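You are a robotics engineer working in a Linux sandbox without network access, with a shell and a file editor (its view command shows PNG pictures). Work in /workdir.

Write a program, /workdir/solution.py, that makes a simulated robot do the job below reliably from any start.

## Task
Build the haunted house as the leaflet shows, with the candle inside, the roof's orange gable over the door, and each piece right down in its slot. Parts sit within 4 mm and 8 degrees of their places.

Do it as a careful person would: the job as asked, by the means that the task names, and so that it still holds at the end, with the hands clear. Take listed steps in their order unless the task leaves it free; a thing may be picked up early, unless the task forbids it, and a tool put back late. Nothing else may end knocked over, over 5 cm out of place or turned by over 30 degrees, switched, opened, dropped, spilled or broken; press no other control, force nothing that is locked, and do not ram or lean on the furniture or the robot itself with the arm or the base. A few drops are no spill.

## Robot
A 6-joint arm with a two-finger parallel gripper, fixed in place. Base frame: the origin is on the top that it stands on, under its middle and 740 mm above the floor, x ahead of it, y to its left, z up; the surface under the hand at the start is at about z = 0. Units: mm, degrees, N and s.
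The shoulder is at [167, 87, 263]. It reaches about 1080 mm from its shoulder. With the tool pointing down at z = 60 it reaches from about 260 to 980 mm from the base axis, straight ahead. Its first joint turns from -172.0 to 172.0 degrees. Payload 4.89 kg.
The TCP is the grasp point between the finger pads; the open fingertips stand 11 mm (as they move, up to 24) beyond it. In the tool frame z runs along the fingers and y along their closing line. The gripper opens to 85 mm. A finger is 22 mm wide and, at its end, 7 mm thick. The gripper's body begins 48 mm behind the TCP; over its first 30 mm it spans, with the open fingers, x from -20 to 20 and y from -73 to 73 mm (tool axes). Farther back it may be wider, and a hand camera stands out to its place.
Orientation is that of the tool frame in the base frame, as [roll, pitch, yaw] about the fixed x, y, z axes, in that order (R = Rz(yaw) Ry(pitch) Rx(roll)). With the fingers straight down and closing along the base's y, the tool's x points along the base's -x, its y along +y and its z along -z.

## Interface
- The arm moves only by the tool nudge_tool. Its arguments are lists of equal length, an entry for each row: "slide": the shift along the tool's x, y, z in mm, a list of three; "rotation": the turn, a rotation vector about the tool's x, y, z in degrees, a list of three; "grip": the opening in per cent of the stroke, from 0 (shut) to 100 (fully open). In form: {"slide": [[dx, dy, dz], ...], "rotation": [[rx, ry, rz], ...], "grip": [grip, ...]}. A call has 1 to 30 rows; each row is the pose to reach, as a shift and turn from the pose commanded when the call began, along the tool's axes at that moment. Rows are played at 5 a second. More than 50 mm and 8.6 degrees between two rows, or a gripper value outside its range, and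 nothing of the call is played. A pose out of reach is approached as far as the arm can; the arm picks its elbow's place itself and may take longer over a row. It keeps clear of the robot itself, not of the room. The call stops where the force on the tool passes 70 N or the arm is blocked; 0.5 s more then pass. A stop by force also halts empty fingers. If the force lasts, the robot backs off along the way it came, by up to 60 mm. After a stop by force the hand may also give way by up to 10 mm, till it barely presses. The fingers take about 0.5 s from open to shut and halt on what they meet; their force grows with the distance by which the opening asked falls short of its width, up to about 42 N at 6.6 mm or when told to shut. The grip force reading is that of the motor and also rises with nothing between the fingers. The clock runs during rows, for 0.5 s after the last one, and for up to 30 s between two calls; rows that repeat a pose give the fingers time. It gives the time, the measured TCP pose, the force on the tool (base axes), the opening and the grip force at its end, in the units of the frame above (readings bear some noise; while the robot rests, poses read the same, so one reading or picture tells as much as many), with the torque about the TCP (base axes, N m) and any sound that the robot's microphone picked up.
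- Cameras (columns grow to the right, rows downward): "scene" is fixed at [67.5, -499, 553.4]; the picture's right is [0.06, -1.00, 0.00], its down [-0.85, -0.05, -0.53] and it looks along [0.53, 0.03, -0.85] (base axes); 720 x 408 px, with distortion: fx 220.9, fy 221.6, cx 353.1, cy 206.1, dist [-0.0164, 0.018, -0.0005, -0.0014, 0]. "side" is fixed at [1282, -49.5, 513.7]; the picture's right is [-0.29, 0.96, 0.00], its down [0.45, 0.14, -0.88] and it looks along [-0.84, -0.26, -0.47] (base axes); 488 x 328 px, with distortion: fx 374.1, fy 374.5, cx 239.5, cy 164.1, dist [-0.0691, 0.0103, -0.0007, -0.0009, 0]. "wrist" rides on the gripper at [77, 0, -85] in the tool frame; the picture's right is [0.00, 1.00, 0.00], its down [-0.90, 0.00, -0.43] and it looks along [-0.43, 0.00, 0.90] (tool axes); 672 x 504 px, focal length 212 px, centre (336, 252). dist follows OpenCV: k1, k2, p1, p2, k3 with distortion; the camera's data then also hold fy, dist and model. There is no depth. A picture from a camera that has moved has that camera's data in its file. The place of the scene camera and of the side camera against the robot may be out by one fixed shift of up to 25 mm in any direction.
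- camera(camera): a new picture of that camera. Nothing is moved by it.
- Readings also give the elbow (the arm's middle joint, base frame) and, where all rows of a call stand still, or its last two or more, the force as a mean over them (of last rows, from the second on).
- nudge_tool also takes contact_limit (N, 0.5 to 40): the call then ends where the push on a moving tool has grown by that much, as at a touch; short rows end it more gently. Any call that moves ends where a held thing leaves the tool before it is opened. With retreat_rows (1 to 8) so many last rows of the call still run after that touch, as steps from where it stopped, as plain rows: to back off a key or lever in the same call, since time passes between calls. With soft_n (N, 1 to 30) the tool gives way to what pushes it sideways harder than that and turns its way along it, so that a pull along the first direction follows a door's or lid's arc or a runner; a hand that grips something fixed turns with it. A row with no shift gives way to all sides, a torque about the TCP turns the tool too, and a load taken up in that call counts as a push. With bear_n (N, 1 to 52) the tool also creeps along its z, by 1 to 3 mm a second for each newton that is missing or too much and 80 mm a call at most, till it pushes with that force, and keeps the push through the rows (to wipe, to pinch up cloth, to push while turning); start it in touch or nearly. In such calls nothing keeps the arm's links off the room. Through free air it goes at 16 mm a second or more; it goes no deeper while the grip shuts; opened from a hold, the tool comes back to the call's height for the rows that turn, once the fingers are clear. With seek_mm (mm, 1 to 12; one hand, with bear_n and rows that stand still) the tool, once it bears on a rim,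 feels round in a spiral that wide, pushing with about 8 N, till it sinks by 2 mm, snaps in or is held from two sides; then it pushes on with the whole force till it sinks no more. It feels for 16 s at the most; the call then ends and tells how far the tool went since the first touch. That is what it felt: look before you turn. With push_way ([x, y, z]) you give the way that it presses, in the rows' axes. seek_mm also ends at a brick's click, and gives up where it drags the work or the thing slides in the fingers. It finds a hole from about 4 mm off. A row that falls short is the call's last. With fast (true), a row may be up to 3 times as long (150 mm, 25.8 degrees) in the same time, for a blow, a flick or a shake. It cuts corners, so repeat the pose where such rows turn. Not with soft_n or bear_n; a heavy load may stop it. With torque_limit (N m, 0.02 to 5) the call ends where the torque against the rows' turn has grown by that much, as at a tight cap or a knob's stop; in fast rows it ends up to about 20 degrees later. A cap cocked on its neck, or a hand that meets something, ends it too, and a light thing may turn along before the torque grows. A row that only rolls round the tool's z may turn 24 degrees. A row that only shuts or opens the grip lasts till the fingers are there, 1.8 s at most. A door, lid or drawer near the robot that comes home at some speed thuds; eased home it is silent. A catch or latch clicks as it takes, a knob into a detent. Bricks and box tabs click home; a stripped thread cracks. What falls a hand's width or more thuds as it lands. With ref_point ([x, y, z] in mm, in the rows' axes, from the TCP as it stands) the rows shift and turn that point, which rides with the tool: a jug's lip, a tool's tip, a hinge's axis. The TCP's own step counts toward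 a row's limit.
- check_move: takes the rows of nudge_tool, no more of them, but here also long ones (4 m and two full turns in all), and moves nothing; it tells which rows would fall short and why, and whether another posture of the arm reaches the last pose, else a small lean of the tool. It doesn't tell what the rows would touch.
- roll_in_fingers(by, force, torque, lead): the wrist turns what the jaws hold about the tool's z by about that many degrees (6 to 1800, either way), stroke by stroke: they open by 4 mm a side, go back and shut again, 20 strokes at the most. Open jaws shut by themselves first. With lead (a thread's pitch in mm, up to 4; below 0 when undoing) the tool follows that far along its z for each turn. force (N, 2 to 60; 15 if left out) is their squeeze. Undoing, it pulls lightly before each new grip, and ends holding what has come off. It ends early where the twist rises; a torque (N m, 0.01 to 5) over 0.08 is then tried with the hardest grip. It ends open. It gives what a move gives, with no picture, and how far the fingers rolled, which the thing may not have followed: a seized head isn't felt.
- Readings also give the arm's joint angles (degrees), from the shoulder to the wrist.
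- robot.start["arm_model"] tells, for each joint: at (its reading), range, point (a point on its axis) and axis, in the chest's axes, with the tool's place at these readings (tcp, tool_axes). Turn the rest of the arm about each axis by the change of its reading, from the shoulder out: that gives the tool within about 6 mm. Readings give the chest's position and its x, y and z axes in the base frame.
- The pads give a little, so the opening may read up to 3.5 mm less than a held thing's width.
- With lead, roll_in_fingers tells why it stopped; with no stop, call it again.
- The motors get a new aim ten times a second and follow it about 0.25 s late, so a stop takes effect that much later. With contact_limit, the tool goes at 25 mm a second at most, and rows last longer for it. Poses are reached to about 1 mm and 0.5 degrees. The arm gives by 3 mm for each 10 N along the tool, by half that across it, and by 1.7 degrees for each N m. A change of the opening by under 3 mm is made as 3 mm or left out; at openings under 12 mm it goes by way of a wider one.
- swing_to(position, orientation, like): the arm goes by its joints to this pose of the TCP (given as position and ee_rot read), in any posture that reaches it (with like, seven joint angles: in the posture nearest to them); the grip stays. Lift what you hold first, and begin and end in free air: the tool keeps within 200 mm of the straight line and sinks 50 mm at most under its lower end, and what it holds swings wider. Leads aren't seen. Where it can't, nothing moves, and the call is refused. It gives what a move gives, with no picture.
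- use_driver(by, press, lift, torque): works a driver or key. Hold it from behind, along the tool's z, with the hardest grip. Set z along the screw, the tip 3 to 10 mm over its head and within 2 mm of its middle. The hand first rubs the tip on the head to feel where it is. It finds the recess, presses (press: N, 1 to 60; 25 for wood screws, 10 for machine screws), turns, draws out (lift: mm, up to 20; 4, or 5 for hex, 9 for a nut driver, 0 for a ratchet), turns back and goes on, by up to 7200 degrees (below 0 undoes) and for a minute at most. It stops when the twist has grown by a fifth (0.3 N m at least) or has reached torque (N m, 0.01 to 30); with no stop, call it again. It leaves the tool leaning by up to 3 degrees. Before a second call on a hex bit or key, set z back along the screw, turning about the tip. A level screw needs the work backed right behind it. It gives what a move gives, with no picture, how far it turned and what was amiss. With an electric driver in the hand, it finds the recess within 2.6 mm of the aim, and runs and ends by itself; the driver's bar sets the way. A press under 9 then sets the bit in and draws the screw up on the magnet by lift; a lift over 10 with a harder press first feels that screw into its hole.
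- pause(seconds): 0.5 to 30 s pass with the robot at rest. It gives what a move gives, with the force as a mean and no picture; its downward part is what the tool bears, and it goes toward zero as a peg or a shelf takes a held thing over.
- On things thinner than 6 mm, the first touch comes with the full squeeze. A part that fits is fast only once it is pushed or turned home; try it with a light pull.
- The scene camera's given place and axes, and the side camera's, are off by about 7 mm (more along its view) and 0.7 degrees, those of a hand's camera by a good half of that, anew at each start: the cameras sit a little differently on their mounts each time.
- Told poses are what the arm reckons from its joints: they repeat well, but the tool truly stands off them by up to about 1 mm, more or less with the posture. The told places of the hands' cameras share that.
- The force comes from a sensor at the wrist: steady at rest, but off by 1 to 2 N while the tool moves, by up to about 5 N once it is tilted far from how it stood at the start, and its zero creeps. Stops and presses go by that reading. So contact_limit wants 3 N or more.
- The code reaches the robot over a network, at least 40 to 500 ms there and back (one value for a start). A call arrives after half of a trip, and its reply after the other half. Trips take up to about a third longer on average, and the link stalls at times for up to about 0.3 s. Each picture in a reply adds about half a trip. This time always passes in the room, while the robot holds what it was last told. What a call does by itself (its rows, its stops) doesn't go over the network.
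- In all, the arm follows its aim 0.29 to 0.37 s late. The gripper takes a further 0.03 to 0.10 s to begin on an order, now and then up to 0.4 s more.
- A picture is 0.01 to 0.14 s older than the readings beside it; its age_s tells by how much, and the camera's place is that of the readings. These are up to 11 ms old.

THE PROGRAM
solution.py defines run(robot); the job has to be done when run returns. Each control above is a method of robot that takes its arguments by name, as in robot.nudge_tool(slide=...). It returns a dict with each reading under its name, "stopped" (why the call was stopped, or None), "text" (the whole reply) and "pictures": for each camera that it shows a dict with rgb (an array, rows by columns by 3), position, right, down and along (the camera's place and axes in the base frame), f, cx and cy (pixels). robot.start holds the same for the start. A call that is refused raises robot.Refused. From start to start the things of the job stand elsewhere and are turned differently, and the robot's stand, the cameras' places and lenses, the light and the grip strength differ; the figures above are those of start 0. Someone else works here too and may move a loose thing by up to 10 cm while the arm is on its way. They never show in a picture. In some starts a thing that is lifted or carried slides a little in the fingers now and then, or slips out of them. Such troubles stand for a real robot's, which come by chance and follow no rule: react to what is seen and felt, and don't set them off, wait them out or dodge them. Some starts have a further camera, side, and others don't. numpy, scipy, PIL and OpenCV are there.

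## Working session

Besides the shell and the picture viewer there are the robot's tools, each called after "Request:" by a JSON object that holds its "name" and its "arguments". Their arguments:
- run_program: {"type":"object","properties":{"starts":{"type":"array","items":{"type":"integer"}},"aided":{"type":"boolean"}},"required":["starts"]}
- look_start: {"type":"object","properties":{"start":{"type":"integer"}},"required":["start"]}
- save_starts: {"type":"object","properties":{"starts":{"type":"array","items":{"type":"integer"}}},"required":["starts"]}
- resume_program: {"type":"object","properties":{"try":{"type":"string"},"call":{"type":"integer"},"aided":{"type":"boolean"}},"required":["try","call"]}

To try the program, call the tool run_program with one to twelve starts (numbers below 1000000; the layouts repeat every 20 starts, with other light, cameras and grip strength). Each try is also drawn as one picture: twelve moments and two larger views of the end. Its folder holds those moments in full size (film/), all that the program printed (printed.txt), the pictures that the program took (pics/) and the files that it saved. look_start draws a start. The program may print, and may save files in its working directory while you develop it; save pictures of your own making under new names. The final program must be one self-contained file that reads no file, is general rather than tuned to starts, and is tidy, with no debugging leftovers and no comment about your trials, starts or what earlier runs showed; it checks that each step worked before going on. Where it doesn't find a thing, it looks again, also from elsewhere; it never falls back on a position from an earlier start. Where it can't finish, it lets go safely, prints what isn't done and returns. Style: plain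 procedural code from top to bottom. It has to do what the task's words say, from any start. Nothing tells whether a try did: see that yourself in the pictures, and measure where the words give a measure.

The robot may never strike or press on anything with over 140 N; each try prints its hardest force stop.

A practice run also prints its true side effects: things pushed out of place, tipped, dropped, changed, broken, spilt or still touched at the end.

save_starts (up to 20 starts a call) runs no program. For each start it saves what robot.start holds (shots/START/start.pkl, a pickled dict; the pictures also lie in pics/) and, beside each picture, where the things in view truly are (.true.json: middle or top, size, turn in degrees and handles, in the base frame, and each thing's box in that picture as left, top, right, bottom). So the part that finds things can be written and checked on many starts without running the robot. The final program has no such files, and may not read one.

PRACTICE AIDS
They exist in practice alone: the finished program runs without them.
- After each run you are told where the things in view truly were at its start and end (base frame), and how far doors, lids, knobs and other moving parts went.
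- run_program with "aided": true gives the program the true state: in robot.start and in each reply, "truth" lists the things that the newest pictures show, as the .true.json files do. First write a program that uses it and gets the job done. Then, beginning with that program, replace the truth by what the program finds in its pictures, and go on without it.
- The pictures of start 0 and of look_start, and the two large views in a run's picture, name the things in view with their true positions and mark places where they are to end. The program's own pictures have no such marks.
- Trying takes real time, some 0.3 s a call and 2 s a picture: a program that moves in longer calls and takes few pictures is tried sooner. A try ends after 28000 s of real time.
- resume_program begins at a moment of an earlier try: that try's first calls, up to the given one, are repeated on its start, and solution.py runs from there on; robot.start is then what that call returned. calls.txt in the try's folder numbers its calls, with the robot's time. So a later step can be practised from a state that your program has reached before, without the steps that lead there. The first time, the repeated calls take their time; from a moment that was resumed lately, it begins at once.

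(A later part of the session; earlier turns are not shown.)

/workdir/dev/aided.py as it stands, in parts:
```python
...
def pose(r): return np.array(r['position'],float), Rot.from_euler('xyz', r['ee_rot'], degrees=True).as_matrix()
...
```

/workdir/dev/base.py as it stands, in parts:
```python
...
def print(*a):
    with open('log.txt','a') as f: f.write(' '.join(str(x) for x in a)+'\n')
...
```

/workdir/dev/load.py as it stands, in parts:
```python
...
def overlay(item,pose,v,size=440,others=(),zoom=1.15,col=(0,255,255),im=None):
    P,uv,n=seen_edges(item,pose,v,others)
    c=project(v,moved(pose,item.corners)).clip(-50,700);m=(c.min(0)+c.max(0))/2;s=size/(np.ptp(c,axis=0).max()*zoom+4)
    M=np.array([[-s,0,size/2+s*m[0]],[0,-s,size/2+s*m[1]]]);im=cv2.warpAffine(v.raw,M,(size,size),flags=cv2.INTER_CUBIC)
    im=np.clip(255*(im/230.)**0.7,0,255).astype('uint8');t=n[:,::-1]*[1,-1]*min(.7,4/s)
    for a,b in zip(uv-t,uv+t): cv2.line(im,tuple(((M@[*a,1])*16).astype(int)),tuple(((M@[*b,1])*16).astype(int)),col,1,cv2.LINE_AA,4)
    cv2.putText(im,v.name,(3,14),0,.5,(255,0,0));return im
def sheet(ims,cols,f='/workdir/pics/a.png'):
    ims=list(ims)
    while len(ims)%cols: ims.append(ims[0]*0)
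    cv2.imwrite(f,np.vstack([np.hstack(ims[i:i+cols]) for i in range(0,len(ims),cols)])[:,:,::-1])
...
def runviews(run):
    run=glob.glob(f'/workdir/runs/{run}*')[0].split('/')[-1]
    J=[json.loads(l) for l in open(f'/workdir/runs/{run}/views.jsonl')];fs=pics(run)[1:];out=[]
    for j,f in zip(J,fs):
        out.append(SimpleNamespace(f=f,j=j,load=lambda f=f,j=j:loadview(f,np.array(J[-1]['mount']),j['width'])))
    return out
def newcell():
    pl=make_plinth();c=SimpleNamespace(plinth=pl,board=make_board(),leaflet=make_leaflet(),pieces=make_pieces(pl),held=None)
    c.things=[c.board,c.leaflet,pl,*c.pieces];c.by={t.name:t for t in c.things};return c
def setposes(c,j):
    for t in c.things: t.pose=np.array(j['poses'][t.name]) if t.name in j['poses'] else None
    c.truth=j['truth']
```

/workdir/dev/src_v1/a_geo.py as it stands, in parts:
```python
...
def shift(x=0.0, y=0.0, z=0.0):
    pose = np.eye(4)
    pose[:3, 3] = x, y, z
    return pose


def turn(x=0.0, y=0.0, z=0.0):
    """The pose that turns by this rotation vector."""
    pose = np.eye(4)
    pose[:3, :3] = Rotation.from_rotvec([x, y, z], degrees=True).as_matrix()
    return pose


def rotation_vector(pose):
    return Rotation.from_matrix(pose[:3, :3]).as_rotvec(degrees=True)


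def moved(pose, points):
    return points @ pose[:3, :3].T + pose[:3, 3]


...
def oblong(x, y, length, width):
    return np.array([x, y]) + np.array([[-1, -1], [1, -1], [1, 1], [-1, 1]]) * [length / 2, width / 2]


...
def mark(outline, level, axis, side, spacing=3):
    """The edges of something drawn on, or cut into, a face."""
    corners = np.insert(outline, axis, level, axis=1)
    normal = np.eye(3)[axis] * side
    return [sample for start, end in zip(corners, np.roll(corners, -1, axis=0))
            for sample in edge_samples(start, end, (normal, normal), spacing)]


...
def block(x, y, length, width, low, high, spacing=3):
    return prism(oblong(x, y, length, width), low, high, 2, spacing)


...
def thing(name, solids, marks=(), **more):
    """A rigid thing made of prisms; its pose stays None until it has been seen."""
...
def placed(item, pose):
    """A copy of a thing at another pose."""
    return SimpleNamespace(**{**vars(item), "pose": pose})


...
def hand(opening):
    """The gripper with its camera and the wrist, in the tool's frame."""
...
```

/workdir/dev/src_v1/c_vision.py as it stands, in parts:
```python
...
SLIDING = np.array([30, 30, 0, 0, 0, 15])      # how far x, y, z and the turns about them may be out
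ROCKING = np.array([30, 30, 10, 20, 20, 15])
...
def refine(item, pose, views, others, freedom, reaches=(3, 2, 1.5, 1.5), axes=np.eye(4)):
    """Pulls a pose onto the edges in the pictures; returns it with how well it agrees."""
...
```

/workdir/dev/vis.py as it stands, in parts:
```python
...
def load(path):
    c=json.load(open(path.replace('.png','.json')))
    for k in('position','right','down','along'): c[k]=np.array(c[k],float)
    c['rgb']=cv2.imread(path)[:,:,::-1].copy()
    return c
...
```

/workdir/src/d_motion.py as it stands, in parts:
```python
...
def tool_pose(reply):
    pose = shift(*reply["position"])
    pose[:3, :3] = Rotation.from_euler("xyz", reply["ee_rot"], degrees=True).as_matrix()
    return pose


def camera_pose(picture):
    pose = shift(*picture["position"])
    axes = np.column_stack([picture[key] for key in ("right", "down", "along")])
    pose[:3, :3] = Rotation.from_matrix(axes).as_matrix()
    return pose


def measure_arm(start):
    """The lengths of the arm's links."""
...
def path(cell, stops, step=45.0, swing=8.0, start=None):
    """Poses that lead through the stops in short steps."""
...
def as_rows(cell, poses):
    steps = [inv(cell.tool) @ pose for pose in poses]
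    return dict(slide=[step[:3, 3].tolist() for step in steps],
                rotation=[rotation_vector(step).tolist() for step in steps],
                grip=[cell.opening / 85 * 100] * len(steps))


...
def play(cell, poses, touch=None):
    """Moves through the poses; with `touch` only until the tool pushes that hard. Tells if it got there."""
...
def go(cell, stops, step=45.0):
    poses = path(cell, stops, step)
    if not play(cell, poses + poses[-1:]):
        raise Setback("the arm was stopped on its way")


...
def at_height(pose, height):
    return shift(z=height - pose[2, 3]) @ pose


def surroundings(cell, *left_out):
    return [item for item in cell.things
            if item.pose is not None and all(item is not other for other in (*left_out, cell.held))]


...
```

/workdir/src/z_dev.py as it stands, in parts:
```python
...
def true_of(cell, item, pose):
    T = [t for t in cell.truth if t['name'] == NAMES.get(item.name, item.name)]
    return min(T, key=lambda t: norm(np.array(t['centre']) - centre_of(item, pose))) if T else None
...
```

Request:
{"name": "run_program", "arguments": {"starts": [22,23], "aided": true}}

```text
start 22: the program crashed; ended at 591 s after 460 calls; force stops 0; side effects: house trunk is still touched; picture: runs/018_start22/film.png
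truly, at the start (base frame, mm): house plinth middle [491.0, 61.0, 15.0], turned -135.0 degrees; door wall middle [738.0, 117.0, 80.0], turned -135.0 degrees; window wall middle [841.0, 220.0, 80.0], turned -135.0 degrees; side wall middle [678.0, 177.0, 45.0], turned -135.0 degrees; side wall middle [781.0, 280.0, 45.0], turned -135.0 degrees; flameless candle middle [536.0, 298.0, 32.0], turned -101.0 degrees; house roof middle [399.0, -180.0, 52.0], turned -135.0 degrees; chimney middle [748.0, 467.0, 11.0], turned -36.0 degrees; wooden bat middle [317.0, -56.0, 33.0], turned -135.0 degrees; tree trunk middle [317.0, -296.0, 55.0], turned -135.0 degrees; tree crown middle [254.0, -233.0, 68.0], turned -135.0 degrees; picket fence middle [604.0, 216.0, 33.0], turned -135.0 degrees; picket fence middle [671.0, 284.0, 33.0], turned -135.0 degrees; gravestone middle [735.0, 347.0, 33.0], turned -135.0 degrees; wooden ghost middle [250.0, -123.0, 40.0], turned -135.0 degrees; house board middle [505.0, 47.0, 9.0], turned -135.0 degrees
truly, at the end (base frame, mm): house plinth middle [491.0, 61.0, 15.0], turned -135.0 degrees; door wall middle [510.0, 98.0, 86.0], turned -135.0 degrees; window wall middle [564.0, 45.0, 86.0], turned -135.0 degrees; side wall middle [507.0, 41.0, 63.0], turned 135.0 degrees; side wall middle [568.0, 102.0, 63.0], turned -45.0 degrees; flameless candle middle [537.0, 72.0, 38.0], turned -126.0 degrees; house roof middle [537.0, 72.0, 130.0], turned -135.0 degrees; chimney middle [562.0, 47.0, 189.0], turned -135.0 degrees; wooden bat middle [508.0, 100.0, 191.0], turned -135.0 degrees; tree trunk middle [462.0, -17.0, 86.0], turned -135.0 degrees; tree crown middle [254.0, -233.0, 68.0], turned -135.0 degrees; picket fence middle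 [604.0, 216.0, 33.0], turned -135.0 degrees; picket fence middle [671.0, 284.0, 33.0], turned -135.0 degrees; gravestone middle [735.0, 347.0, 33.0], turned -135.0 degrees; wooden ghost middle [250.0, -123.0, 40.0], turned -135.0 degrees; house board middle [505.0, 47.0, 9.0], turned -135.0 degrees
Setback: the trunk would not go down into its place.
Traceback (most recent call last):
  File "solution.py", line 1149, in fit_piece
    put_down(cell, piece, place)
    ~~~~~~~~^^^^^^^^^^^^^^^^^^^^
  File "solution.py", line 1122, in put_down
    raise Setback(f"the {piece.name} would not go down into its place")
<run_path>.Setback: the trunk would not go down into its place

During handling of the above exception, another exception occurred:

Traceback (most recent call last):
  File "solution.py", line 1172, in run
    if not fit_piece(cell, piece):
           ~~~~~~~~~^^^^^^^^^^^^^
  File "solution.py", line 1153, in fit_piece
    recover(cell)
    ~~~~~~~^^^^^^
  File "solution.py", line 1132, in recover
    raise RuntimeError("still holding")
RuntimeError: still holding

start 23: the program ran to its end; ended at 556 s after 328 calls; force stops 0; side effects: none; picture: runs/018_start23/film.png
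truly, at the start (base frame, mm): house plinth middle [440.0, -304.0, 15.0], turned -180.0 degrees; door wall middle [655.0, -439.0, 80.0], turned 180.0 degrees; window wall middle [800.0, -439.0, 80.0], turned -180.0 degrees; side wall middle [655.0, -354.0, 45.0], turned 180.0 degrees; side wall middle [800.0, -354.0, 45.0], turned 180.0 degrees; flameless candle middle [490.0, -183.0, 32.0], turned -155.0 degrees; house roof middle [205.0, -409.0, 52.0], turned 180.0 degrees; chimney middle [737.0, -124.0, 23.0], turned -116.0 degrees; wooden bat middle [235.0, -264.0, 33.0], turned 180.0 degrees; tree trunk middle [65.0, -434.0, 55.0], turned 180.0 degrees; tree crown middle [65.0, -344.0, 68.0], turned -180.0 degrees; picket fence middle [630.0, -274.0, 33.0], turned 180.0 degrees; picket fence middle [725.0, -274.0, 33.0], turned 180.0 degrees; gravestone middle [815.0, -274.0, 33.0], turned 180.0 degrees; wooden ghost middle [140.0, -264.0, 40.0], turned 180.0 degrees; haunted house leaflet middle [440.0, -594.0, 133.0], turned -180.0 degrees
truly, at the end (base frame, mm): house plinth middle [440.0, -304.0, 15.0], turned -180.0 degrees; door wall middle [480.0, -291.0, 86.0], turned 180.0 degrees; window wall middle [480.0, -367.0, 86.0], turned 180.0 degrees; side wall middle [437.0, -329.0, 63.0], turned 90.0 degrees; side wall middle [523.0, -329.0, 63.0], turned 90.0 degrees; flameless candle middle [481.0, -329.0, 38.0], turned 166.0 degrees; house roof middle [480.0, -330.0, 130.0], turned 180.0 degrees; chimney middle [480.0, -365.0, 189.0], turned 180.0 degrees; wooden bat middle [481.0, -289.0, 191.0], turned 180.0 degrees; tree trunk middle [65.0, -434.0, 55.0], turned 180.0 degrees; tree crown middle [65.0, -344.0, 68.0], turned 180.0 degrees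; picket fence middle [630.0, -274.0, 33.0], turned -180.0 degrees; picket fence middle [725.0, -274.0, 33.0], turned 180.0 degrees; gravestone middle [815.0, -274.0, 33.0], turned -180.0 degrees; wooden ghost middle [140.0, -264.0, 40.0], turned 180.0 degrees; house board middle [440.0, -324.0, 9.0], turned 180.0 degrees
Setback: no grip reaches the chimney.
Not done: the chimney.
```

```bash
cd /workdir; grep -A48 CHIMNEY runs/018_start22/log.txt | cut -c1-220; echo; grep -A20 CHIMNEY runs/018_start23/log.txt | cut -c1-170;  grep SLID runs/018*/log.txt
```

```text
CHIMNEY
  confirm chimney fit 0.61 paint 0.78 (0.1 -1.4 -0.1 | 0.6 1.2 0.4) err [ 0.4  0.5 -1.8] yaw -179.3 tilt 85/85
  plan chimney tested 60 [(46, 85, 26, 'table', 'w25', 'lean 5 5', 'room 6.8 8.0'), (26, 97, 0, 'seat', 'w25', 'lean 40 45', 'room 3.1 8.0')]
  hover chimney 0.68 (-0.5 -0.0 0.1 | 0.0 -0.0 -0.0)
  shut F=[-0.3, -1.2, 0.4] w=24.8 g=38 off (-0.0 0.3 0.4 | -0.1 0.2 -0.1)
  lifted SLID d=[ 1.  -0.6 -2.1] tilt 85/86 w=24.8
  over seat SLID d=[ 0.6 -0.1 -2.1] tilt 86/86 w=24.8
  CHEAT
  gap 0.2 (0, 0) (-0.0 -0.0 -0.2 | -0.2 0.1 0.2) F=[-0.2, -0.6, 0.8] w=24.8 g=38 STOP
  confirm chimney fit 0.65 paint 0.73 (0.1 -0.9 0.2 | 1.0 0.3 0.4) err [ 0.9  0.4 -1.1] yaw -179.6 tilt 87/85
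  plan chimney tested 7 [(46, 93, 1, 'seat', 'w25', 'lean 27 60', 'room 3.4 8.0')]
  hover chimney 0.6 (0.0 0.1 -1.3 | 0.0 -0.0 -0.0)
  shut F=[0.2, 0.2, -0.2] w=24.8 g=38 off (0.0 -0.2 -0.6 | 0.1 -0.1 -0.1)
  lifted ok d=[ 1.9 -0.2 -0. ] tilt 87/85 w=24.8
  over seat ok d=[ 1.8  0.2 -0.2] tilt 0/1 w=24.8
  gap 0.8 (0, 0) (-0.9 -0.4 0.0 | -0.0 0.0 -0.1) F=[1.6, -1.3, -1.2] w=24.8 g=38 STOP
   update roof 0.83 (0.1 -0.8 0.0 | 0.0 0.0 0.2) err [-0.1  0.4  0.1] yaw 0.1 tilt 0/0
  confirm chimney fit 0.70 paint 0.93 (-0.0 0.3 -2.5 | -0.2 0.4 0.9) err [ 0.7 -0.2 -1.6] yaw -179.1 tilt 0/0
TRUNK
  confirm trunk fit 0.64 paint 0.81 (0.4 -0.2 -0.4 | 0.0 -0.0 -0.2) err [-0.3  0.  -0.1] yaw -0.2 tilt 0/0
  plan trunk tested 2 [(20, 1, 0, 'seat', 'w5', 'lean 0 0', 'room 8.0 8.0')]
  shut F=[-0.2, -1.1, 0.5] w=5.0 g=36 off (-0.1 0.4 0.0 | 0.2 -0.0 -0.1)
  lifted ok d=[0.2 0.  0.5] tilt 0/0 w=5.0
  over seat ok d=[-0.8 -0.4  0.9] tilt 0/0 w=5.0
   update plinth 0.88 (0.4 -0.1 0.0 | 0.0 0.0 0.1) err [0.2 0.1 0. ] yaw 0.1 tilt 0/0
  gap 9.5 (0, 0) (0.4 -0.1 -9.5 | -0.3 0.1 0.0) F=[0.0, -1.1, 0.2] w=5.0 g=36 STOP
  gap 11.8 (1.5, 0) (-0.5 0.4 -11.8 | 0.2 0.0 0.0) F=[0.1, -1.0, 0.8] w=5.0 g=36 STOP
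  gap 11.7 (-1.5, 0) (0.6 -0.3 -11.7 | -0.3 0.1 0.0) F=[-0.2, -0.5, 1.4] w=5.0 g=36 STOP
  gap 11.5 (0, 1.5) (-0.5 0.9 -11.5 | 0.2 0.0 0.0) F=[-0.1, -0.9, 1.2] w=5.0 g=36 STOP
  gap 11.5 (0, -1.5) (0.0 -0.3 -11.5 | -0.3 0.1 0.0) F=[-0.2, -0.6, 1.2] w=5.0 g=36 STOP
  gap 11.5 (3, 0) (0.6 0.2 -11.5 | 0.2 0.0 0.0) F=[0.0, -1.2, 1.1] w=5.0 g=36 STOP
  gap 11.3 (-3, 0) (0.2 0.1 -11.3 | 0.1 0.1 0.0) F=[0.2, -1.3, 0.8] w=5.0 g=35 STOP
SETBACK the trunk would not go down into its place

CHIMNEY
  confirm chimney fit 0.66 paint 0.70 (-0.3 2.0 -0.1 | 2.1 0.9 -0.1) err [-0.5  0.1 -1.9] yaw 179.6 tilt 1/0
  plan chimney tested 2 [(46, 1, 1, 'seat', 'w25', 'lean 1 0', 'room 8.0 8.0')]
  hover chimney 0.72 (-0.2 -0.7 0.0 | 0.0 0.0 -0.0)
  shut F=[-0.5, -1.1, 0.6] w=24.4 g=25 off (-0.1 -0.2 0.1 | -0.1 -0.0 -0.2)
  lifted ok d=[ 0.4  0.  -1.5] tilt 1/1 w=24.4
  over seat SLID d=[-0.3 -0.7 -1.9] tilt 0/2 w=24.4
  CHEAT
   update roof 0.77 (-0.1 0.4 0.0 | 0.0 0.0 0.1) err [0.5 0.3 0.1] yaw -0.1 tilt 0/0
  gap -0.0 (0, 0) (-0.5 0.2 0.0 | 0.1 0.2 -0.1) F=[-0.6, -0.3, 1.1] w=24.4 g=24 STOP
   update roof 0.79 (-0.2 0.5 0.0 | 0.0 0.0 -0.3) err [0.6 0.2 0.1] yaw -0.5 tilt 0/0
  confirm chimney fit 0.58 paint 0.81 (0.5 -0.0 -3.1 | 1.2 -0.3 -0.9) err [ 0.7 -0.6 -2.2] yaw 178.8 tilt 1/0
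SETBACK no grip reaches the chimney
runs/018_start22/log.txt:  lifted SLID d=[ 1.  -0.6 -2.1] tilt 85/86 w=24.8
runs/018_start22/log.txt:  over seat SLID d=[ 0.6 -0.1 -2.1] tilt 86/86 w=24.8
runs/018_start23/log.txt:  over seat SLID d=[-0.3 -0.7 -1.9] tilt 0/2 w=24.4
```

```bash
cd /workdir && grep -n -i "trunk" dev/aided.py | cut -c1-200; cat > dev/t8.py <<'E'
exec(open('/workdir/dev/load.py').read())
c=newcell();ims=[]
R=runviews('018_start22')
r=R[-1];setposes(c,r.j);v=r.load()
slot=thing('s',[block(79,35,30,30,23,24)],mark(oblong(79,35,18.4,5.4),24,2,1,1.5))
pp,f=refine(c.plinth,c.plinth.pose,[v],surroundings(c,c.plinth),SLIDING)
ims.append(cv2.resize(v.raw[:,84:588],(440,440)))
for k in (2,3):
    r=R[k];v=r.load();setposes(c,R[7].j);ims.append(overlay(slot,c.plinth.pose,v,440))
R=runviews('018_start23');setposes(c,R[-1].j);it=c.by['chimney'];p=c.by['roof'].pose@it.seat
for r in R[-2:]: ims.append(overlay(it,p,r.load(),440))
R=runviews('018_start22');k=[i for i,r in enumerate(R) if r.j['held']=='chimney'][-1]
setposes(c,R[k+3].j);ims.append(overlay(it,c.by['roof'].pose@it.seat,R[k+1].load(),440))
sheet(ims,3)
E
python dev/t8.py
```

```text
106:    for name,p,q,y1,y2,w,dep,zc,tl in(('tree trunk',(375,130,70),(79,35,76),0,0,5,12,215,0),('tree crown',(375,40,118),(79,35,136),0,-90,5,72,250,0),
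```

View /workdir/pics/a.png

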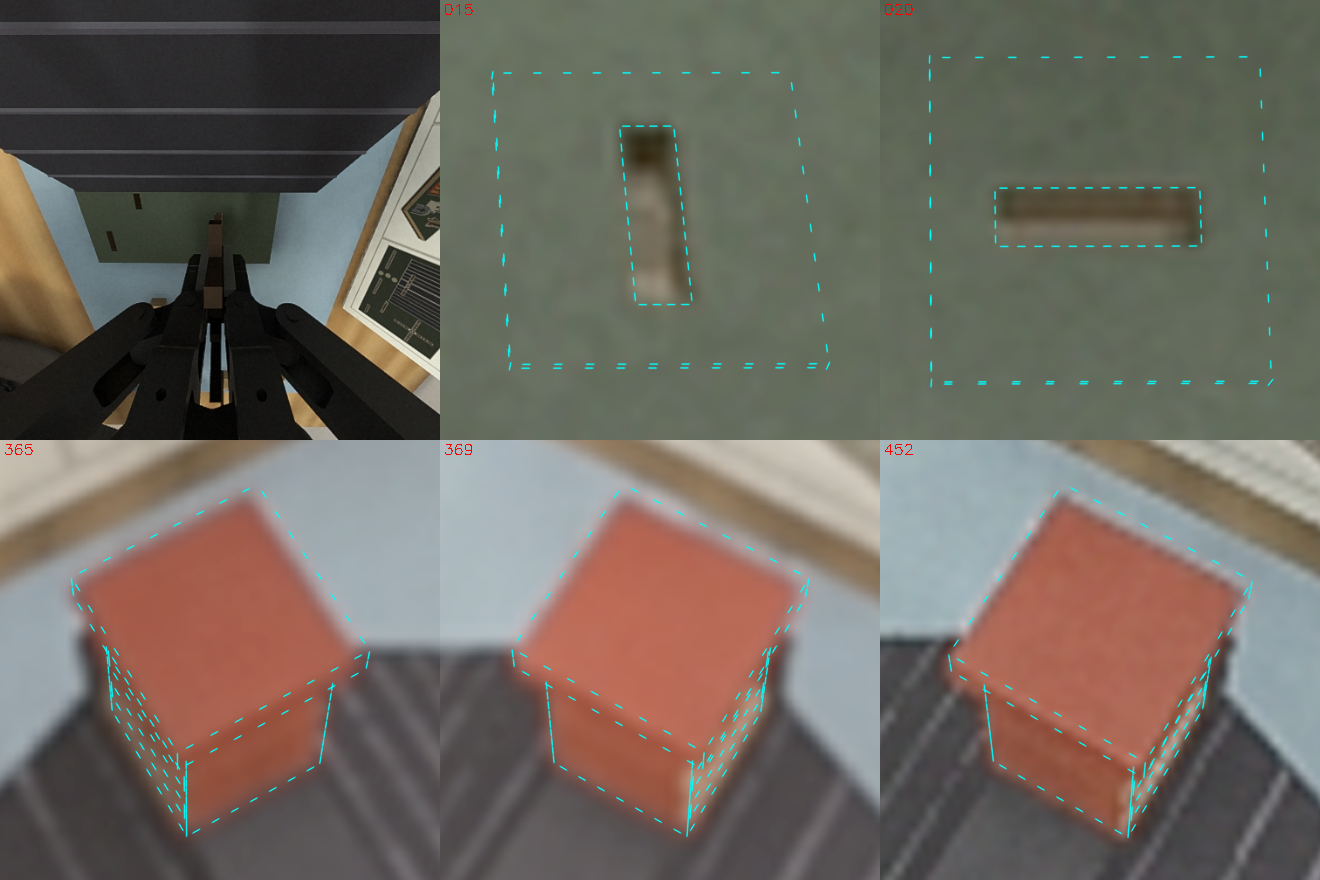

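```bash
cd /workdir && cat src/a_geo.py src/b_kit.py src/d_motion.py > solution.py && cat >> solution.py <<'E'
def show(T): return '(%.2f %.2f %.2f | %.2f %.2f %.2f)' % (*T[:3, 3], *rotation_vector(T))
def run(robot):
    rng=np.random.default_rng(0)
    tool=tool_pose(robot.start);cell=SimpleNamespace(robot=robot,arm=measure_arm(robot.start),tool=tool,opening=85)
    base=tool
    def mv(goal,step,tag,rep=1,**k):
        p=path(cell,[goal],step);p=p+p[-1:]*rep
        r=robot.nudge_tool(**as_rows(cell,p),**k);cell.tool=goal
        print(tag,show(inv(goal)@tool_pose(r)),r['stopped'] or '')
    for i in range(4):
        g=shift(*rng.uniform(-80,80,2),0)@base@turn(z=rng.uniform(-40,40))
        mv(g,45,'far ')
        mv(shift(z=-20)@g,3,'down',0,contact_limit=5)
        g=shift(1.5,0,0)@g
        mv(g,10,'up+x')
        mv(shift(z=-20)@g,3,'down',0,contact_limit=5)
        g=shift(0,1.5,0)@g
        mv(shift(z=-20)@g,3,'  +y')
        mv(shift(z=-30)@g,3,'down',0,contact_limit=5)
E
```

```text
(no output)
```

Request:
{"name": "run_program", "arguments": {"starts": [22], "aided": true}}

```text
start 22: the program ran to its end; ended at 44 s after 24 calls; force stops 0; side effects: none; picture: runs/019_start22/film.png
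truly, at the start (base frame, mm): house plinth middle [491.0, 61.0, 15.0], turned -135.0 degrees; door wall middle [738.0, 117.0, 80.0], turned -135.0 degrees; window wall middle [841.0, 220.0, 80.0], turned -135.0 degrees; side wall middle [678.0, 177.0, 45.0], turned -135.0 degrees; side wall middle [781.0, 280.0, 45.0], turned -135.0 degrees; flameless candle middle [536.0, 298.0, 32.0], turned -101.0 degrees; house roof middle [399.0, -180.0, 52.0], turned -135.0 degrees; chimney middle [748.0, 467.0, 11.0], turned -36.0 degrees; wooden bat middle [317.0, -56.0, 33.0], turned -135.0 degrees; tree trunk middle [317.0, -296.0, 55.0], turned -135.0 degrees; tree crown middle [254.0, -233.0, 68.0], turned -135.0 degrees; picket fence middle [604.0, 216.0, 33.0], turned -135.0 degrees; picket fence middle [671.0, 284.0, 33.0], turned -135.0 degrees; gravestone middle [735.0, 347.0, 33.0], turned -135.0 degrees; wooden ghost middle [250.0, -123.0, 40.0], turned -135.0 degrees; house board middle [505.0, 47.0, 9.0], turned -135.0 degrees
truly, at the end (base frame, mm): house plinth middle [491.0, 61.0, 15.0], turned -135.0 degrees; door wall middle [738.0, 117.0, 80.0], turned -135.0 degrees; window wall middle [841.0, 220.0, 80.0], turned -135.0 degrees; side wall middle [678.0, 177.0, 45.0], turned -135.0 degrees; side wall middle [781.0, 280.0, 45.0], turned -135.0 degrees; flameless candle middle [536.0, 298.0, 32.0], turned -101.0 degrees; house roof middle [399.0, -180.0, 52.0], turned -135.0 degrees; chimney middle [748.0, 467.0, 11.0], turned -36.0 degrees; wooden bat middle [317.0, -56.0, 33.0], turned -135.0 degrees; tree trunk middle [317.0, -296.0, 55.0], turned -135.0 degrees; tree crown middle [254.0, -233.0, 68.0], turned -135.0 degrees; picket fence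 middle [604.0, 216.0, 33.0], turned -135.0 degrees; picket fence middle [671.0, 284.0, 33.0], turned -135.0 degrees; gravestone middle [735.0, 347.0, 33.0], turned -135.0 degrees; wooden ghost middle [250.0, -123.0, 40.0], turned -135.0 degrees; house board middle [505.0, 47.0, 9.0], turned -135.0 degrees
far  (0.05 -0.04 0.40 | 0.20 -0.20 0.02) 
down (0.09 0.24 -0.40 | 0.20 -0.20 0.02) 
up+x (-0.17 0.42 0.00 | 0.20 -0.20 0.02) 
down (0.19 0.44 0.30 | 0.20 -0.20 0.02) 
  +y (-0.13 -0.30 0.10 | 0.20 -0.20 0.02) 
down (0.29 0.13 -0.20 | 0.20 -0.20 0.02) 
far  (0.31 -0.35 -0.10 | -0.20 -0.20 -0.02) 
down (0.22 -0.29 -0.20 | -0.20 -0.20 -0.12) 
up+x (0.46 0.27 0.40 | -0.20 -0.20 -0.12) 
down (0.22 0.07 0.40 | -0.20 -0.20 -0.12) 
  +y (0.66 0.02 0.10 | -0.20 -0.20 -0.12) 
down (0.44 0.04 -0.00 | -0.20 -0.20 -0.12) 
far  (0.26 -0.04 0.50 | 0.00 0.00 0.21) 
down (0.07 0.18 -0.10 | 0.00 0.00 0.21) 
up+x (0.37 0.06 -0.10 | 0.00 0.00 0.21) 
down (-0.02 0.28 -0.00 | 0.00 0.00 0.21) 
  +y (0.27 0.06 0.10 | 0.00 0.00 0.21) 
down (0.47 0.05 -0.00 | 0.00 0.00 0.21) 
far  (-0.29 0.36 0.30 | 0.00 0.10 -0.22) 
down (-0.22 0.29 0.20 | 0.00 0.10 -0.12) 
up+x (-0.20 0.57 0.10 | 0.00 0.10 -0.12) 
down (-0.33 -0.06 0.10 | 0.00 0.10 -0.12) 
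  +y (-0.07 0.41 -0.00 | 0.00 0.10 -0.12) 
down (0.11 0.04 0.10 | 0.00 0.10 -0.12)
```

```bash
cd /workdir && ls runs/018_start22/film | tr '\n' ' '; cat > dev/t8.py <<'E'
exec(open('/workdir/dev/load.py').read())
import pickle
ims=[]
for n in (3,5,2,9,13,16):
    s=pickle.load(open(f'shots/{n}/start.pkl','rb'));p=s['pictures']['scene'];T=tool_pose(s)
    rgb=p['rgb'];v=SimpleNamespace(pose=camera_pose(p),focal=p['f'],centre=np.array([p['cx'],p['cy']]),size=np.array(rgb.shape[1::-1]),raw=rgb,name=str(n))
    h=thing('h',hand(85).solids[:8])
    try: ims.append(overlay(h,T,v,440,zoom=1.0))
    except Exception as e: print(n,e)
sheet(ims,3)
E
python dev/t8.py
```

```text
00_0s.png 01_30s.png 02_82s.png 03_102s.png 04_133s.png 05_172s.png 06_224s.png 07_281s.png 08_347s.png 09_407s.png 10_504s.png 11_591s.png 
```

View /workdir/pics/a.png

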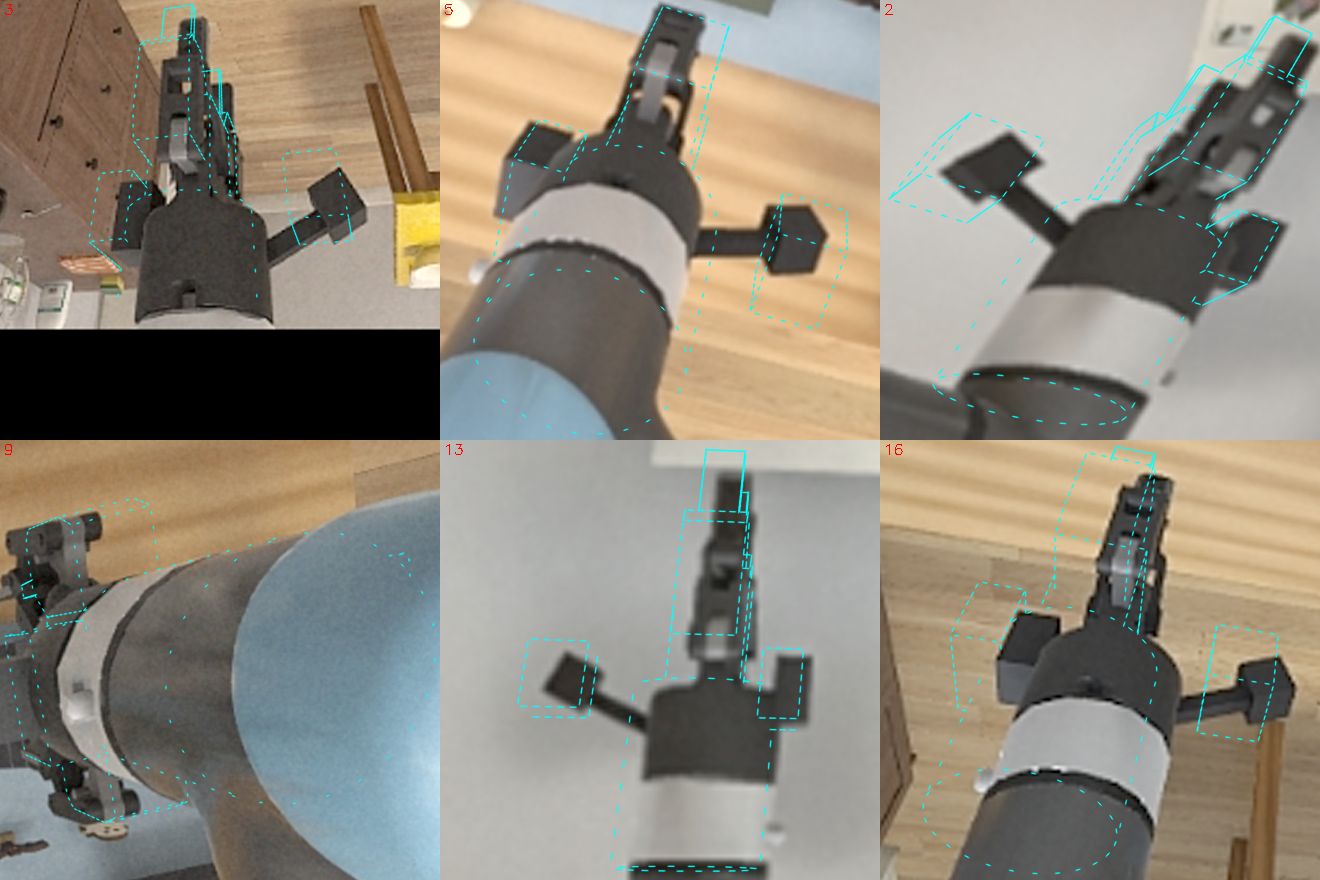

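View /workdir/runs/018_start22/film.png

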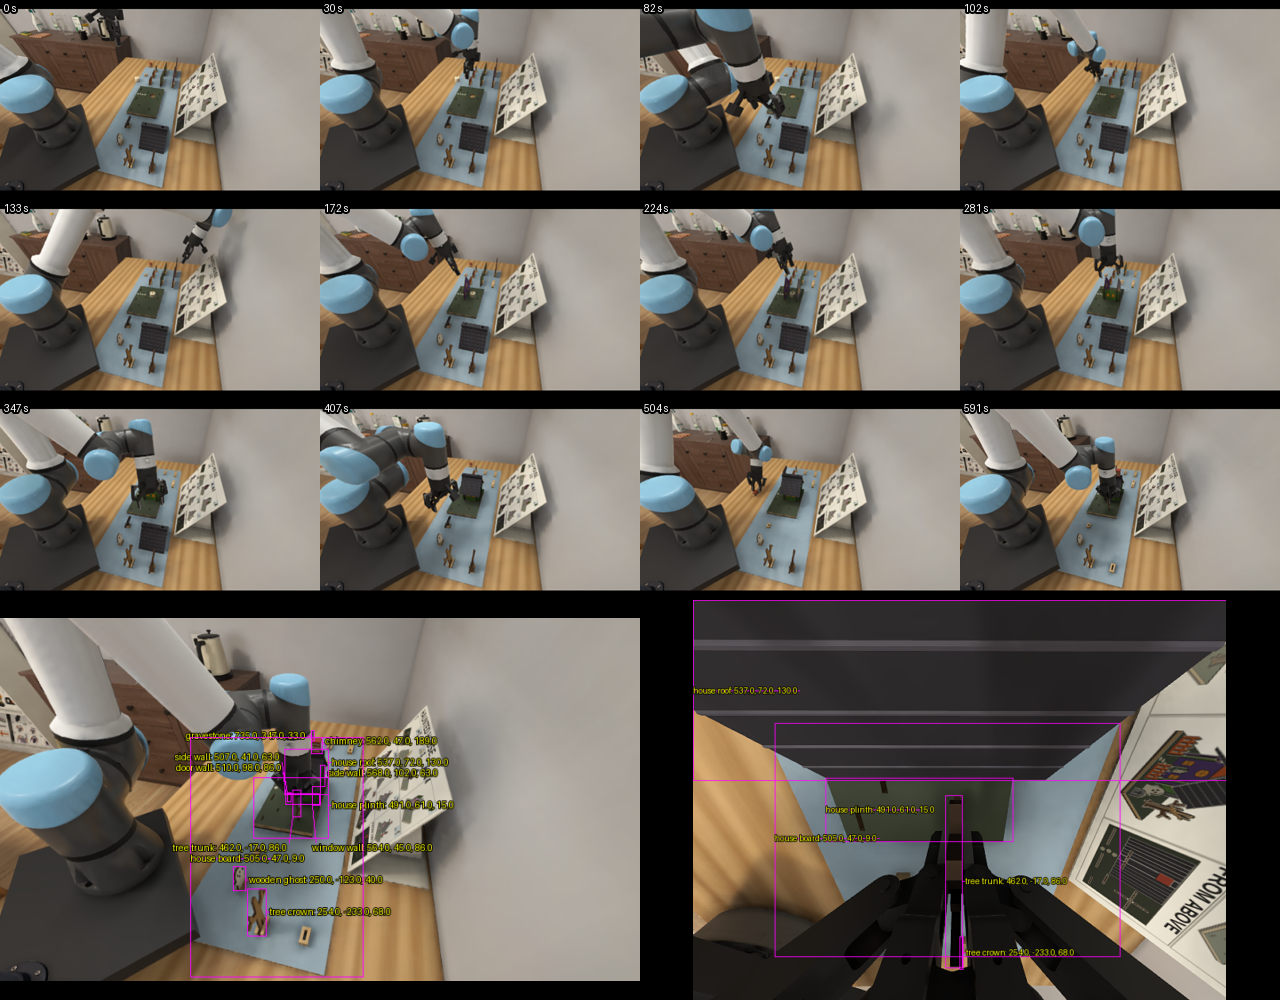

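```bash
cd /workdir && tail -32 runs/018_start22/calls.txt | tr '\n' ';'; tail -1 runs/018_start22/views.jsonl | python -c "
import json,sys;j=json.loads(sys.stdin.read());open('/workdir/dev/state.txt','w').write('PL=np.array(%r);HOLD=np.array(%r)\n'%(j['poses']['plinth'],j['hold']))"
cat src/a_geo.py src/b_kit.py src/d_motion.py > solution.py && cat dev/state.txt >> solution.py && cat >> solution.py <<'E'
def log(*a): print(*a)
def brief(r): return 'F=%s' % (r['wrist_force'],)
def run(robot):
    tool=tool_pose(robot.start);cell=SimpleNamespace(robot=robot,tool=tool,opening=0,held=None,arm=SimpleNamespace(shoulder=np.array([60,0,263.1]),offset=134,upper=425,fore=392,link=100,hand=242))
    seat=PL@shift(79,35,24)
    def where(): return (inv(seat)@cell.measured@HOLD)[:3,3].round(1)
    for x,y in [(0,0),(.7,0),(-.7,0),(1.4,0),(-1.4,0),(2.1,0),(-2.1,0),(0,.7),(0,-.7),(0,1.4),(0,-1.4),(0,2.1),(0,-2.1)]:
        t=seat@shift(x,y)@inv(HOLD)
        go(cell,[at_height(cell.tool,t[2,3]+20)],10);go(cell,[shift(z=16)@t],10);a=where()
        play(cell,path(cell,[shift(z=-5)@t],3),touch=5);b=where();f=cell.reply['wrist_force']
        c=None
        if b[2]>2: play(cell,path(cell,[shift(z=-8)@t],2),touch=18);c=where()
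        print((x,y),a,b,f,c,cell.reply['wrist_force'])
E
```

```text
429 544.6 s check_move;430 544.9 s check_move;431 546.1 s nudge_tool;432 550.3 s nudge_tool;433 554.1 s nudge_tool;434 555.3 s nudge_tool;435 557.1 s nudge_tool;436 557.2 s camera;437 557.5 s check_move;438 560.5 s nudge_tool;439 560.7 s camera;440 562.2 s nudge_tool;441 563.9 s nudge_tool;442 565.4 s nudge_tool;443 566.5 s nudge_tool;444 568.2 s nudge_tool;445 569.6 s nudge_tool;446 570.8 s nudge_tool;447 572.5 s nudge_tool;448 573.9 s nudge_tool;449 575.1 s nudge_tool;450 576.9 s nudge_tool;451 578.3 s nudge_tool;452 579.5 s nudge_tool;453 581.1 s nudge_tool;454 582.5 s nudge_tool;455 583.7 s nudge_tool;456 585.4 s nudge_tool;457 586.8 s nudge_tool;458 588.0 s nudge_tool;459 589.7 s nudge_tool;460 591.1 s nudge_tool;
```

Request:
{"name": "resume_program", "arguments": {"try": "018_start22", "call": 440, "aided": true}}

```text
start 22: the program ran to its end; ended at 636 s after 46 calls; force stops 0; side effects: house trunk is still touched; picture: runs/020_start22/film.png
truly, at the start (base frame, mm): house plinth middle [491.0, 61.0, 15.0], turned -135.0 degrees; door wall middle [738.0, 117.0, 80.0], turned -135.0 degrees; window wall middle [841.0, 220.0, 80.0], turned -135.0 degrees; side wall middle [678.0, 177.0, 45.0], turned -135.0 degrees; side wall middle [781.0, 280.0, 45.0], turned -135.0 degrees; flameless candle middle [536.0, 298.0, 32.0], turned -101.0 degrees; house roof middle [399.0, -180.0, 52.0], turned -135.0 degrees; chimney middle [748.0, 467.0, 11.0], turned -36.0 degrees; wooden bat middle [317.0, -56.0, 33.0], turned -135.0 degrees; tree trunk middle [317.0, -296.0, 55.0], turned -135.0 degrees; tree crown middle [254.0, -233.0, 68.0], turned -135.0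 degrees; picket fence middle [604.0, 216.0, 33.0], turned -135.0 degrees; picket fence middle [671.0, 284.0, 33.0], turned -135.0 degrees; gravestone middle [735.0, 347.0, 33.0], turned -135.0 degrees; wooden ghost middle [250.0, -123.0, 40.0], turned -135.0 degrees; house board middle [505.0, 47.0, 9.0], turned -135.0 degrees
truly, at the end (base frame, mm): house plinth middle [492.0, 61.0, 15.0], turned -135.0 degrees; door wall middle [511.0, 98.0, 86.0], turned -135.0 degrees; window wall middle [565.0, 45.0, 86.0], turned -135.0 degrees; side wall middle [508.0, 41.0, 63.0], turned 135.0 degrees; side wall middle [568.0, 102.0, 63.0], turned -45.0 degrees; flameless candle middle [537.0, 72.0, 38.0], turned -126.0 degrees; house roof middle [537.0, 72.0, 130.0], turned -135.0 degrees; chimney middle [563.0, 47.0, 189.0], turned -135.0 degrees; wooden bat middle [509.0, 100.0, 191.0], turned -135.0 degrees; tree trunk middle [459.0, -18.0, 73.0], turned -135.0 degrees; tree crown middle [254.0, -233.0, 68.0], turned -135.0 degrees; picket fence middle [604.0, 216.0, 33.0], turned -135.0 degrees; picket fence middle [671.0, 284.0, 33.0], turned -135.0 degrees; gravestone middle [735.0, 347.0, 33.0], turned -135.0 degrees; wooden ghost middle [250.0, -123.0, 40.0], turned -135.0 degrees; house board middle [505.0, 47.0, 9.0], turned -135.0 degrees
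(0, 0) [-0.2 -0.7 15.7] [ 0.1 -0.3  0.2] [0.2, -0.7, 0.8] None [0.2, -0.7, 0.8]
(0.7, 0) [ 1.1  0.3 15.5] [ 0.9  0.4 -0.1] [0.1, -0.5, 0.9] None [0.1, -0.5, 0.9]
(-0.7, 0) [-1.  -0.6 15.8] [-1.1 -0.1 11.3] [0.0, -1.1, 0.2] [-0.3 -0.1 -0.1] [0.0, -0.9, 1.3]
(1.4, 0) [ 1.1  0.3 15.7] [0.8 0.2 0.1] [0.1, -0.7, 1.3] None [0.1, -0.7, 1.3]
(-1.4, 0) [-1.3  0.5 15.6] [-0.8 -0.6 11.5] [0.1, -1.0, 1.4] [-1.3 -0.  11.2] [-1.7, -0.6, 6.7]
(2.1, 0) [ 3.  -0.2 15.9] [ 2.8 -0.3 11.2] [-0.2, -0.6, 1.1] [ 2.3  0.  10.9] [0.4, -0.8, 0.7]
(-2.1, 0) [-1.9  0.4 15.6] [-1.6  0.2 11. ] [-0.1, -1.1, 0.4] [-1.1  0.3 -0.1] [-0.4, -1.8, 1.5]
(0, 0.7) [-0.8  0.  15.8] [-1.   0.3  9. ] [0.1, -0.5, -0.1] [ 0.3  0.7 -0.7] [0.3, -0.6, 1.6]
(0, -0.7) [ 0.  -0.2 15.5] [ 0.3 -0.1 -0.8] [0.3, -0.9, 1.6] None [0.3, -0.9, 1.6]
(0, 1.4) [ 0.1  0.9 16. ] [-0.   0.7 -0.8] [-0.2, -0.6, 1.4] None [-0.2, -0.6, 1.4]
(0, -1.4) [ 0.1 -1.1 15.5] [ 0.  -0.8 10.6] [-0.3, -0.5, 1.5] [ 0.3 -0.7 10.2] [0.4, -0.8, 0.8]
(0, 2.1) [-0.1  2.  16.6] [ 0.1  1.3 -1. ] [0.1, -0.5, 1.2] None [0.1, -0.5, 1.2]
(0, -2.1) [ 0.3 -2.1 16.3] [ 0.5 -1.9 10.8] [-0.3, -0.4, 1.2] [ 0.2 -1.4 10.8] [0.0, -0.4, 1.7]
```

```bash
cd /workdir && cat > dev/t8.py <<'E'
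exec(open('/workdir/dev/load.py').read())
from scipy.optimize import minimize
c=newcell();sets=[]
for run in ('018_start22','018_start23'):
    R=runviews(run);ks=[i for i,r in enumerate(R) if r.j['held']=='chimney']
    groups=[(ks[0]-3,ks[0]-2,ks[0]-1),(ks[-1]+1,ks[-1]+2)]+([(ks[1]+1,ks[1]+2,ks[1]+3)] if len(ks)>2 else [])
    for g in groups:
        setposes(c,R[g[-1]].j);it=c.by['chimney'];t=true_of(c,it,it.pose)
        sets.append((it.pose.copy(),[R[k].load() for k in g],[placed(o,o.pose) for o in surroundings(c,it)],np.array(t['centre'])))
def model(w,top,bot,bw,s0,sp,sh,peg):
    st=[e for side in (-1,1) for z in (s0,s0+sp,s0+2*sp) for e in mark(oblong(0,z,bw-1,sh),bw/2*side,0,side)]
    return thing('chimney',[block(0,0,w,w,bot,top),block(0,0,bw,bw,0,bot),block(0,0,9,9,-peg,0)],st)
def ev(x,show_=False):
    m=model(*x);tot=0
    for p,vs,o,t in sets:
        q,f=refine(m,p,vs,o,ROCKING,(2,1.5));tot+=f
        if show_: print(round(f,2),(moved(q,m.middle)-t).round(1),(inv(p)@q)[:3,3].round(1))
    return tot/len(sets)
x=np.array([25,37,32,20,8,9.5,4.7,9.]);best=ev(x,True)
for step in (1,.5):
  for rep in range(2):
    for i in range(8):
        for d in (step,-step):
            y=x.copy();y[i]+=d*(0.5 if i in(0,3,5) else 1);e=ev(y)
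            if e>best+0.002: best,x=e,y;break
  print(x,best)
ev(x,True)
m=model(*x);ims=[]
for p,vs,o,t in sets[:3]:
    q,f=refine(m,p,vs,o,ROCKING,(2,1.5));ims+=[overlay(m,q,v,300,o) for v in vs]
sheet(ims,4)
E
timeout 550 python dev/t8.py
```

```text
0.62 [ 0.6  0.3 -1.4] [-0.2  0.4 -0. ]
0.7 [ 0.7 -0.1 -1.7] [ 0.   0.4 -2.6]
0.63 [ 0.7  0.2 -0.9] [ 0.   0.8 -0.3]
0.68 [-0.5 -0.2 -1.7] [-0.3 -0.3  0.2]
0.57 [ 0.6 -0.7 -2. ] [ 0.4 -0.2 -2.9]
[24.5 36.  31.  20.   8.   9.5  4.7  9. ] 0.6885022880074981
[24.75 36.   31.   20.    8.    9.5   4.7   9.  ] 0.6905695507989777
0.72 [ 0.6  0.1 -0.7] [-0.2  1.   0.4]
0.7 [ 0.7 -0.2 -1. ] [-0.   0.3 -1.4]
0.71 [0.6 0.  0.3] [0.  1.1 0.1]
0.72 [-0.6 -0.3 -1.6] [-0.6 -0.3  0.8]
0.61 [ 0.6 -0.6 -1.4] [ 0.4 -0.1 -1.8]
```

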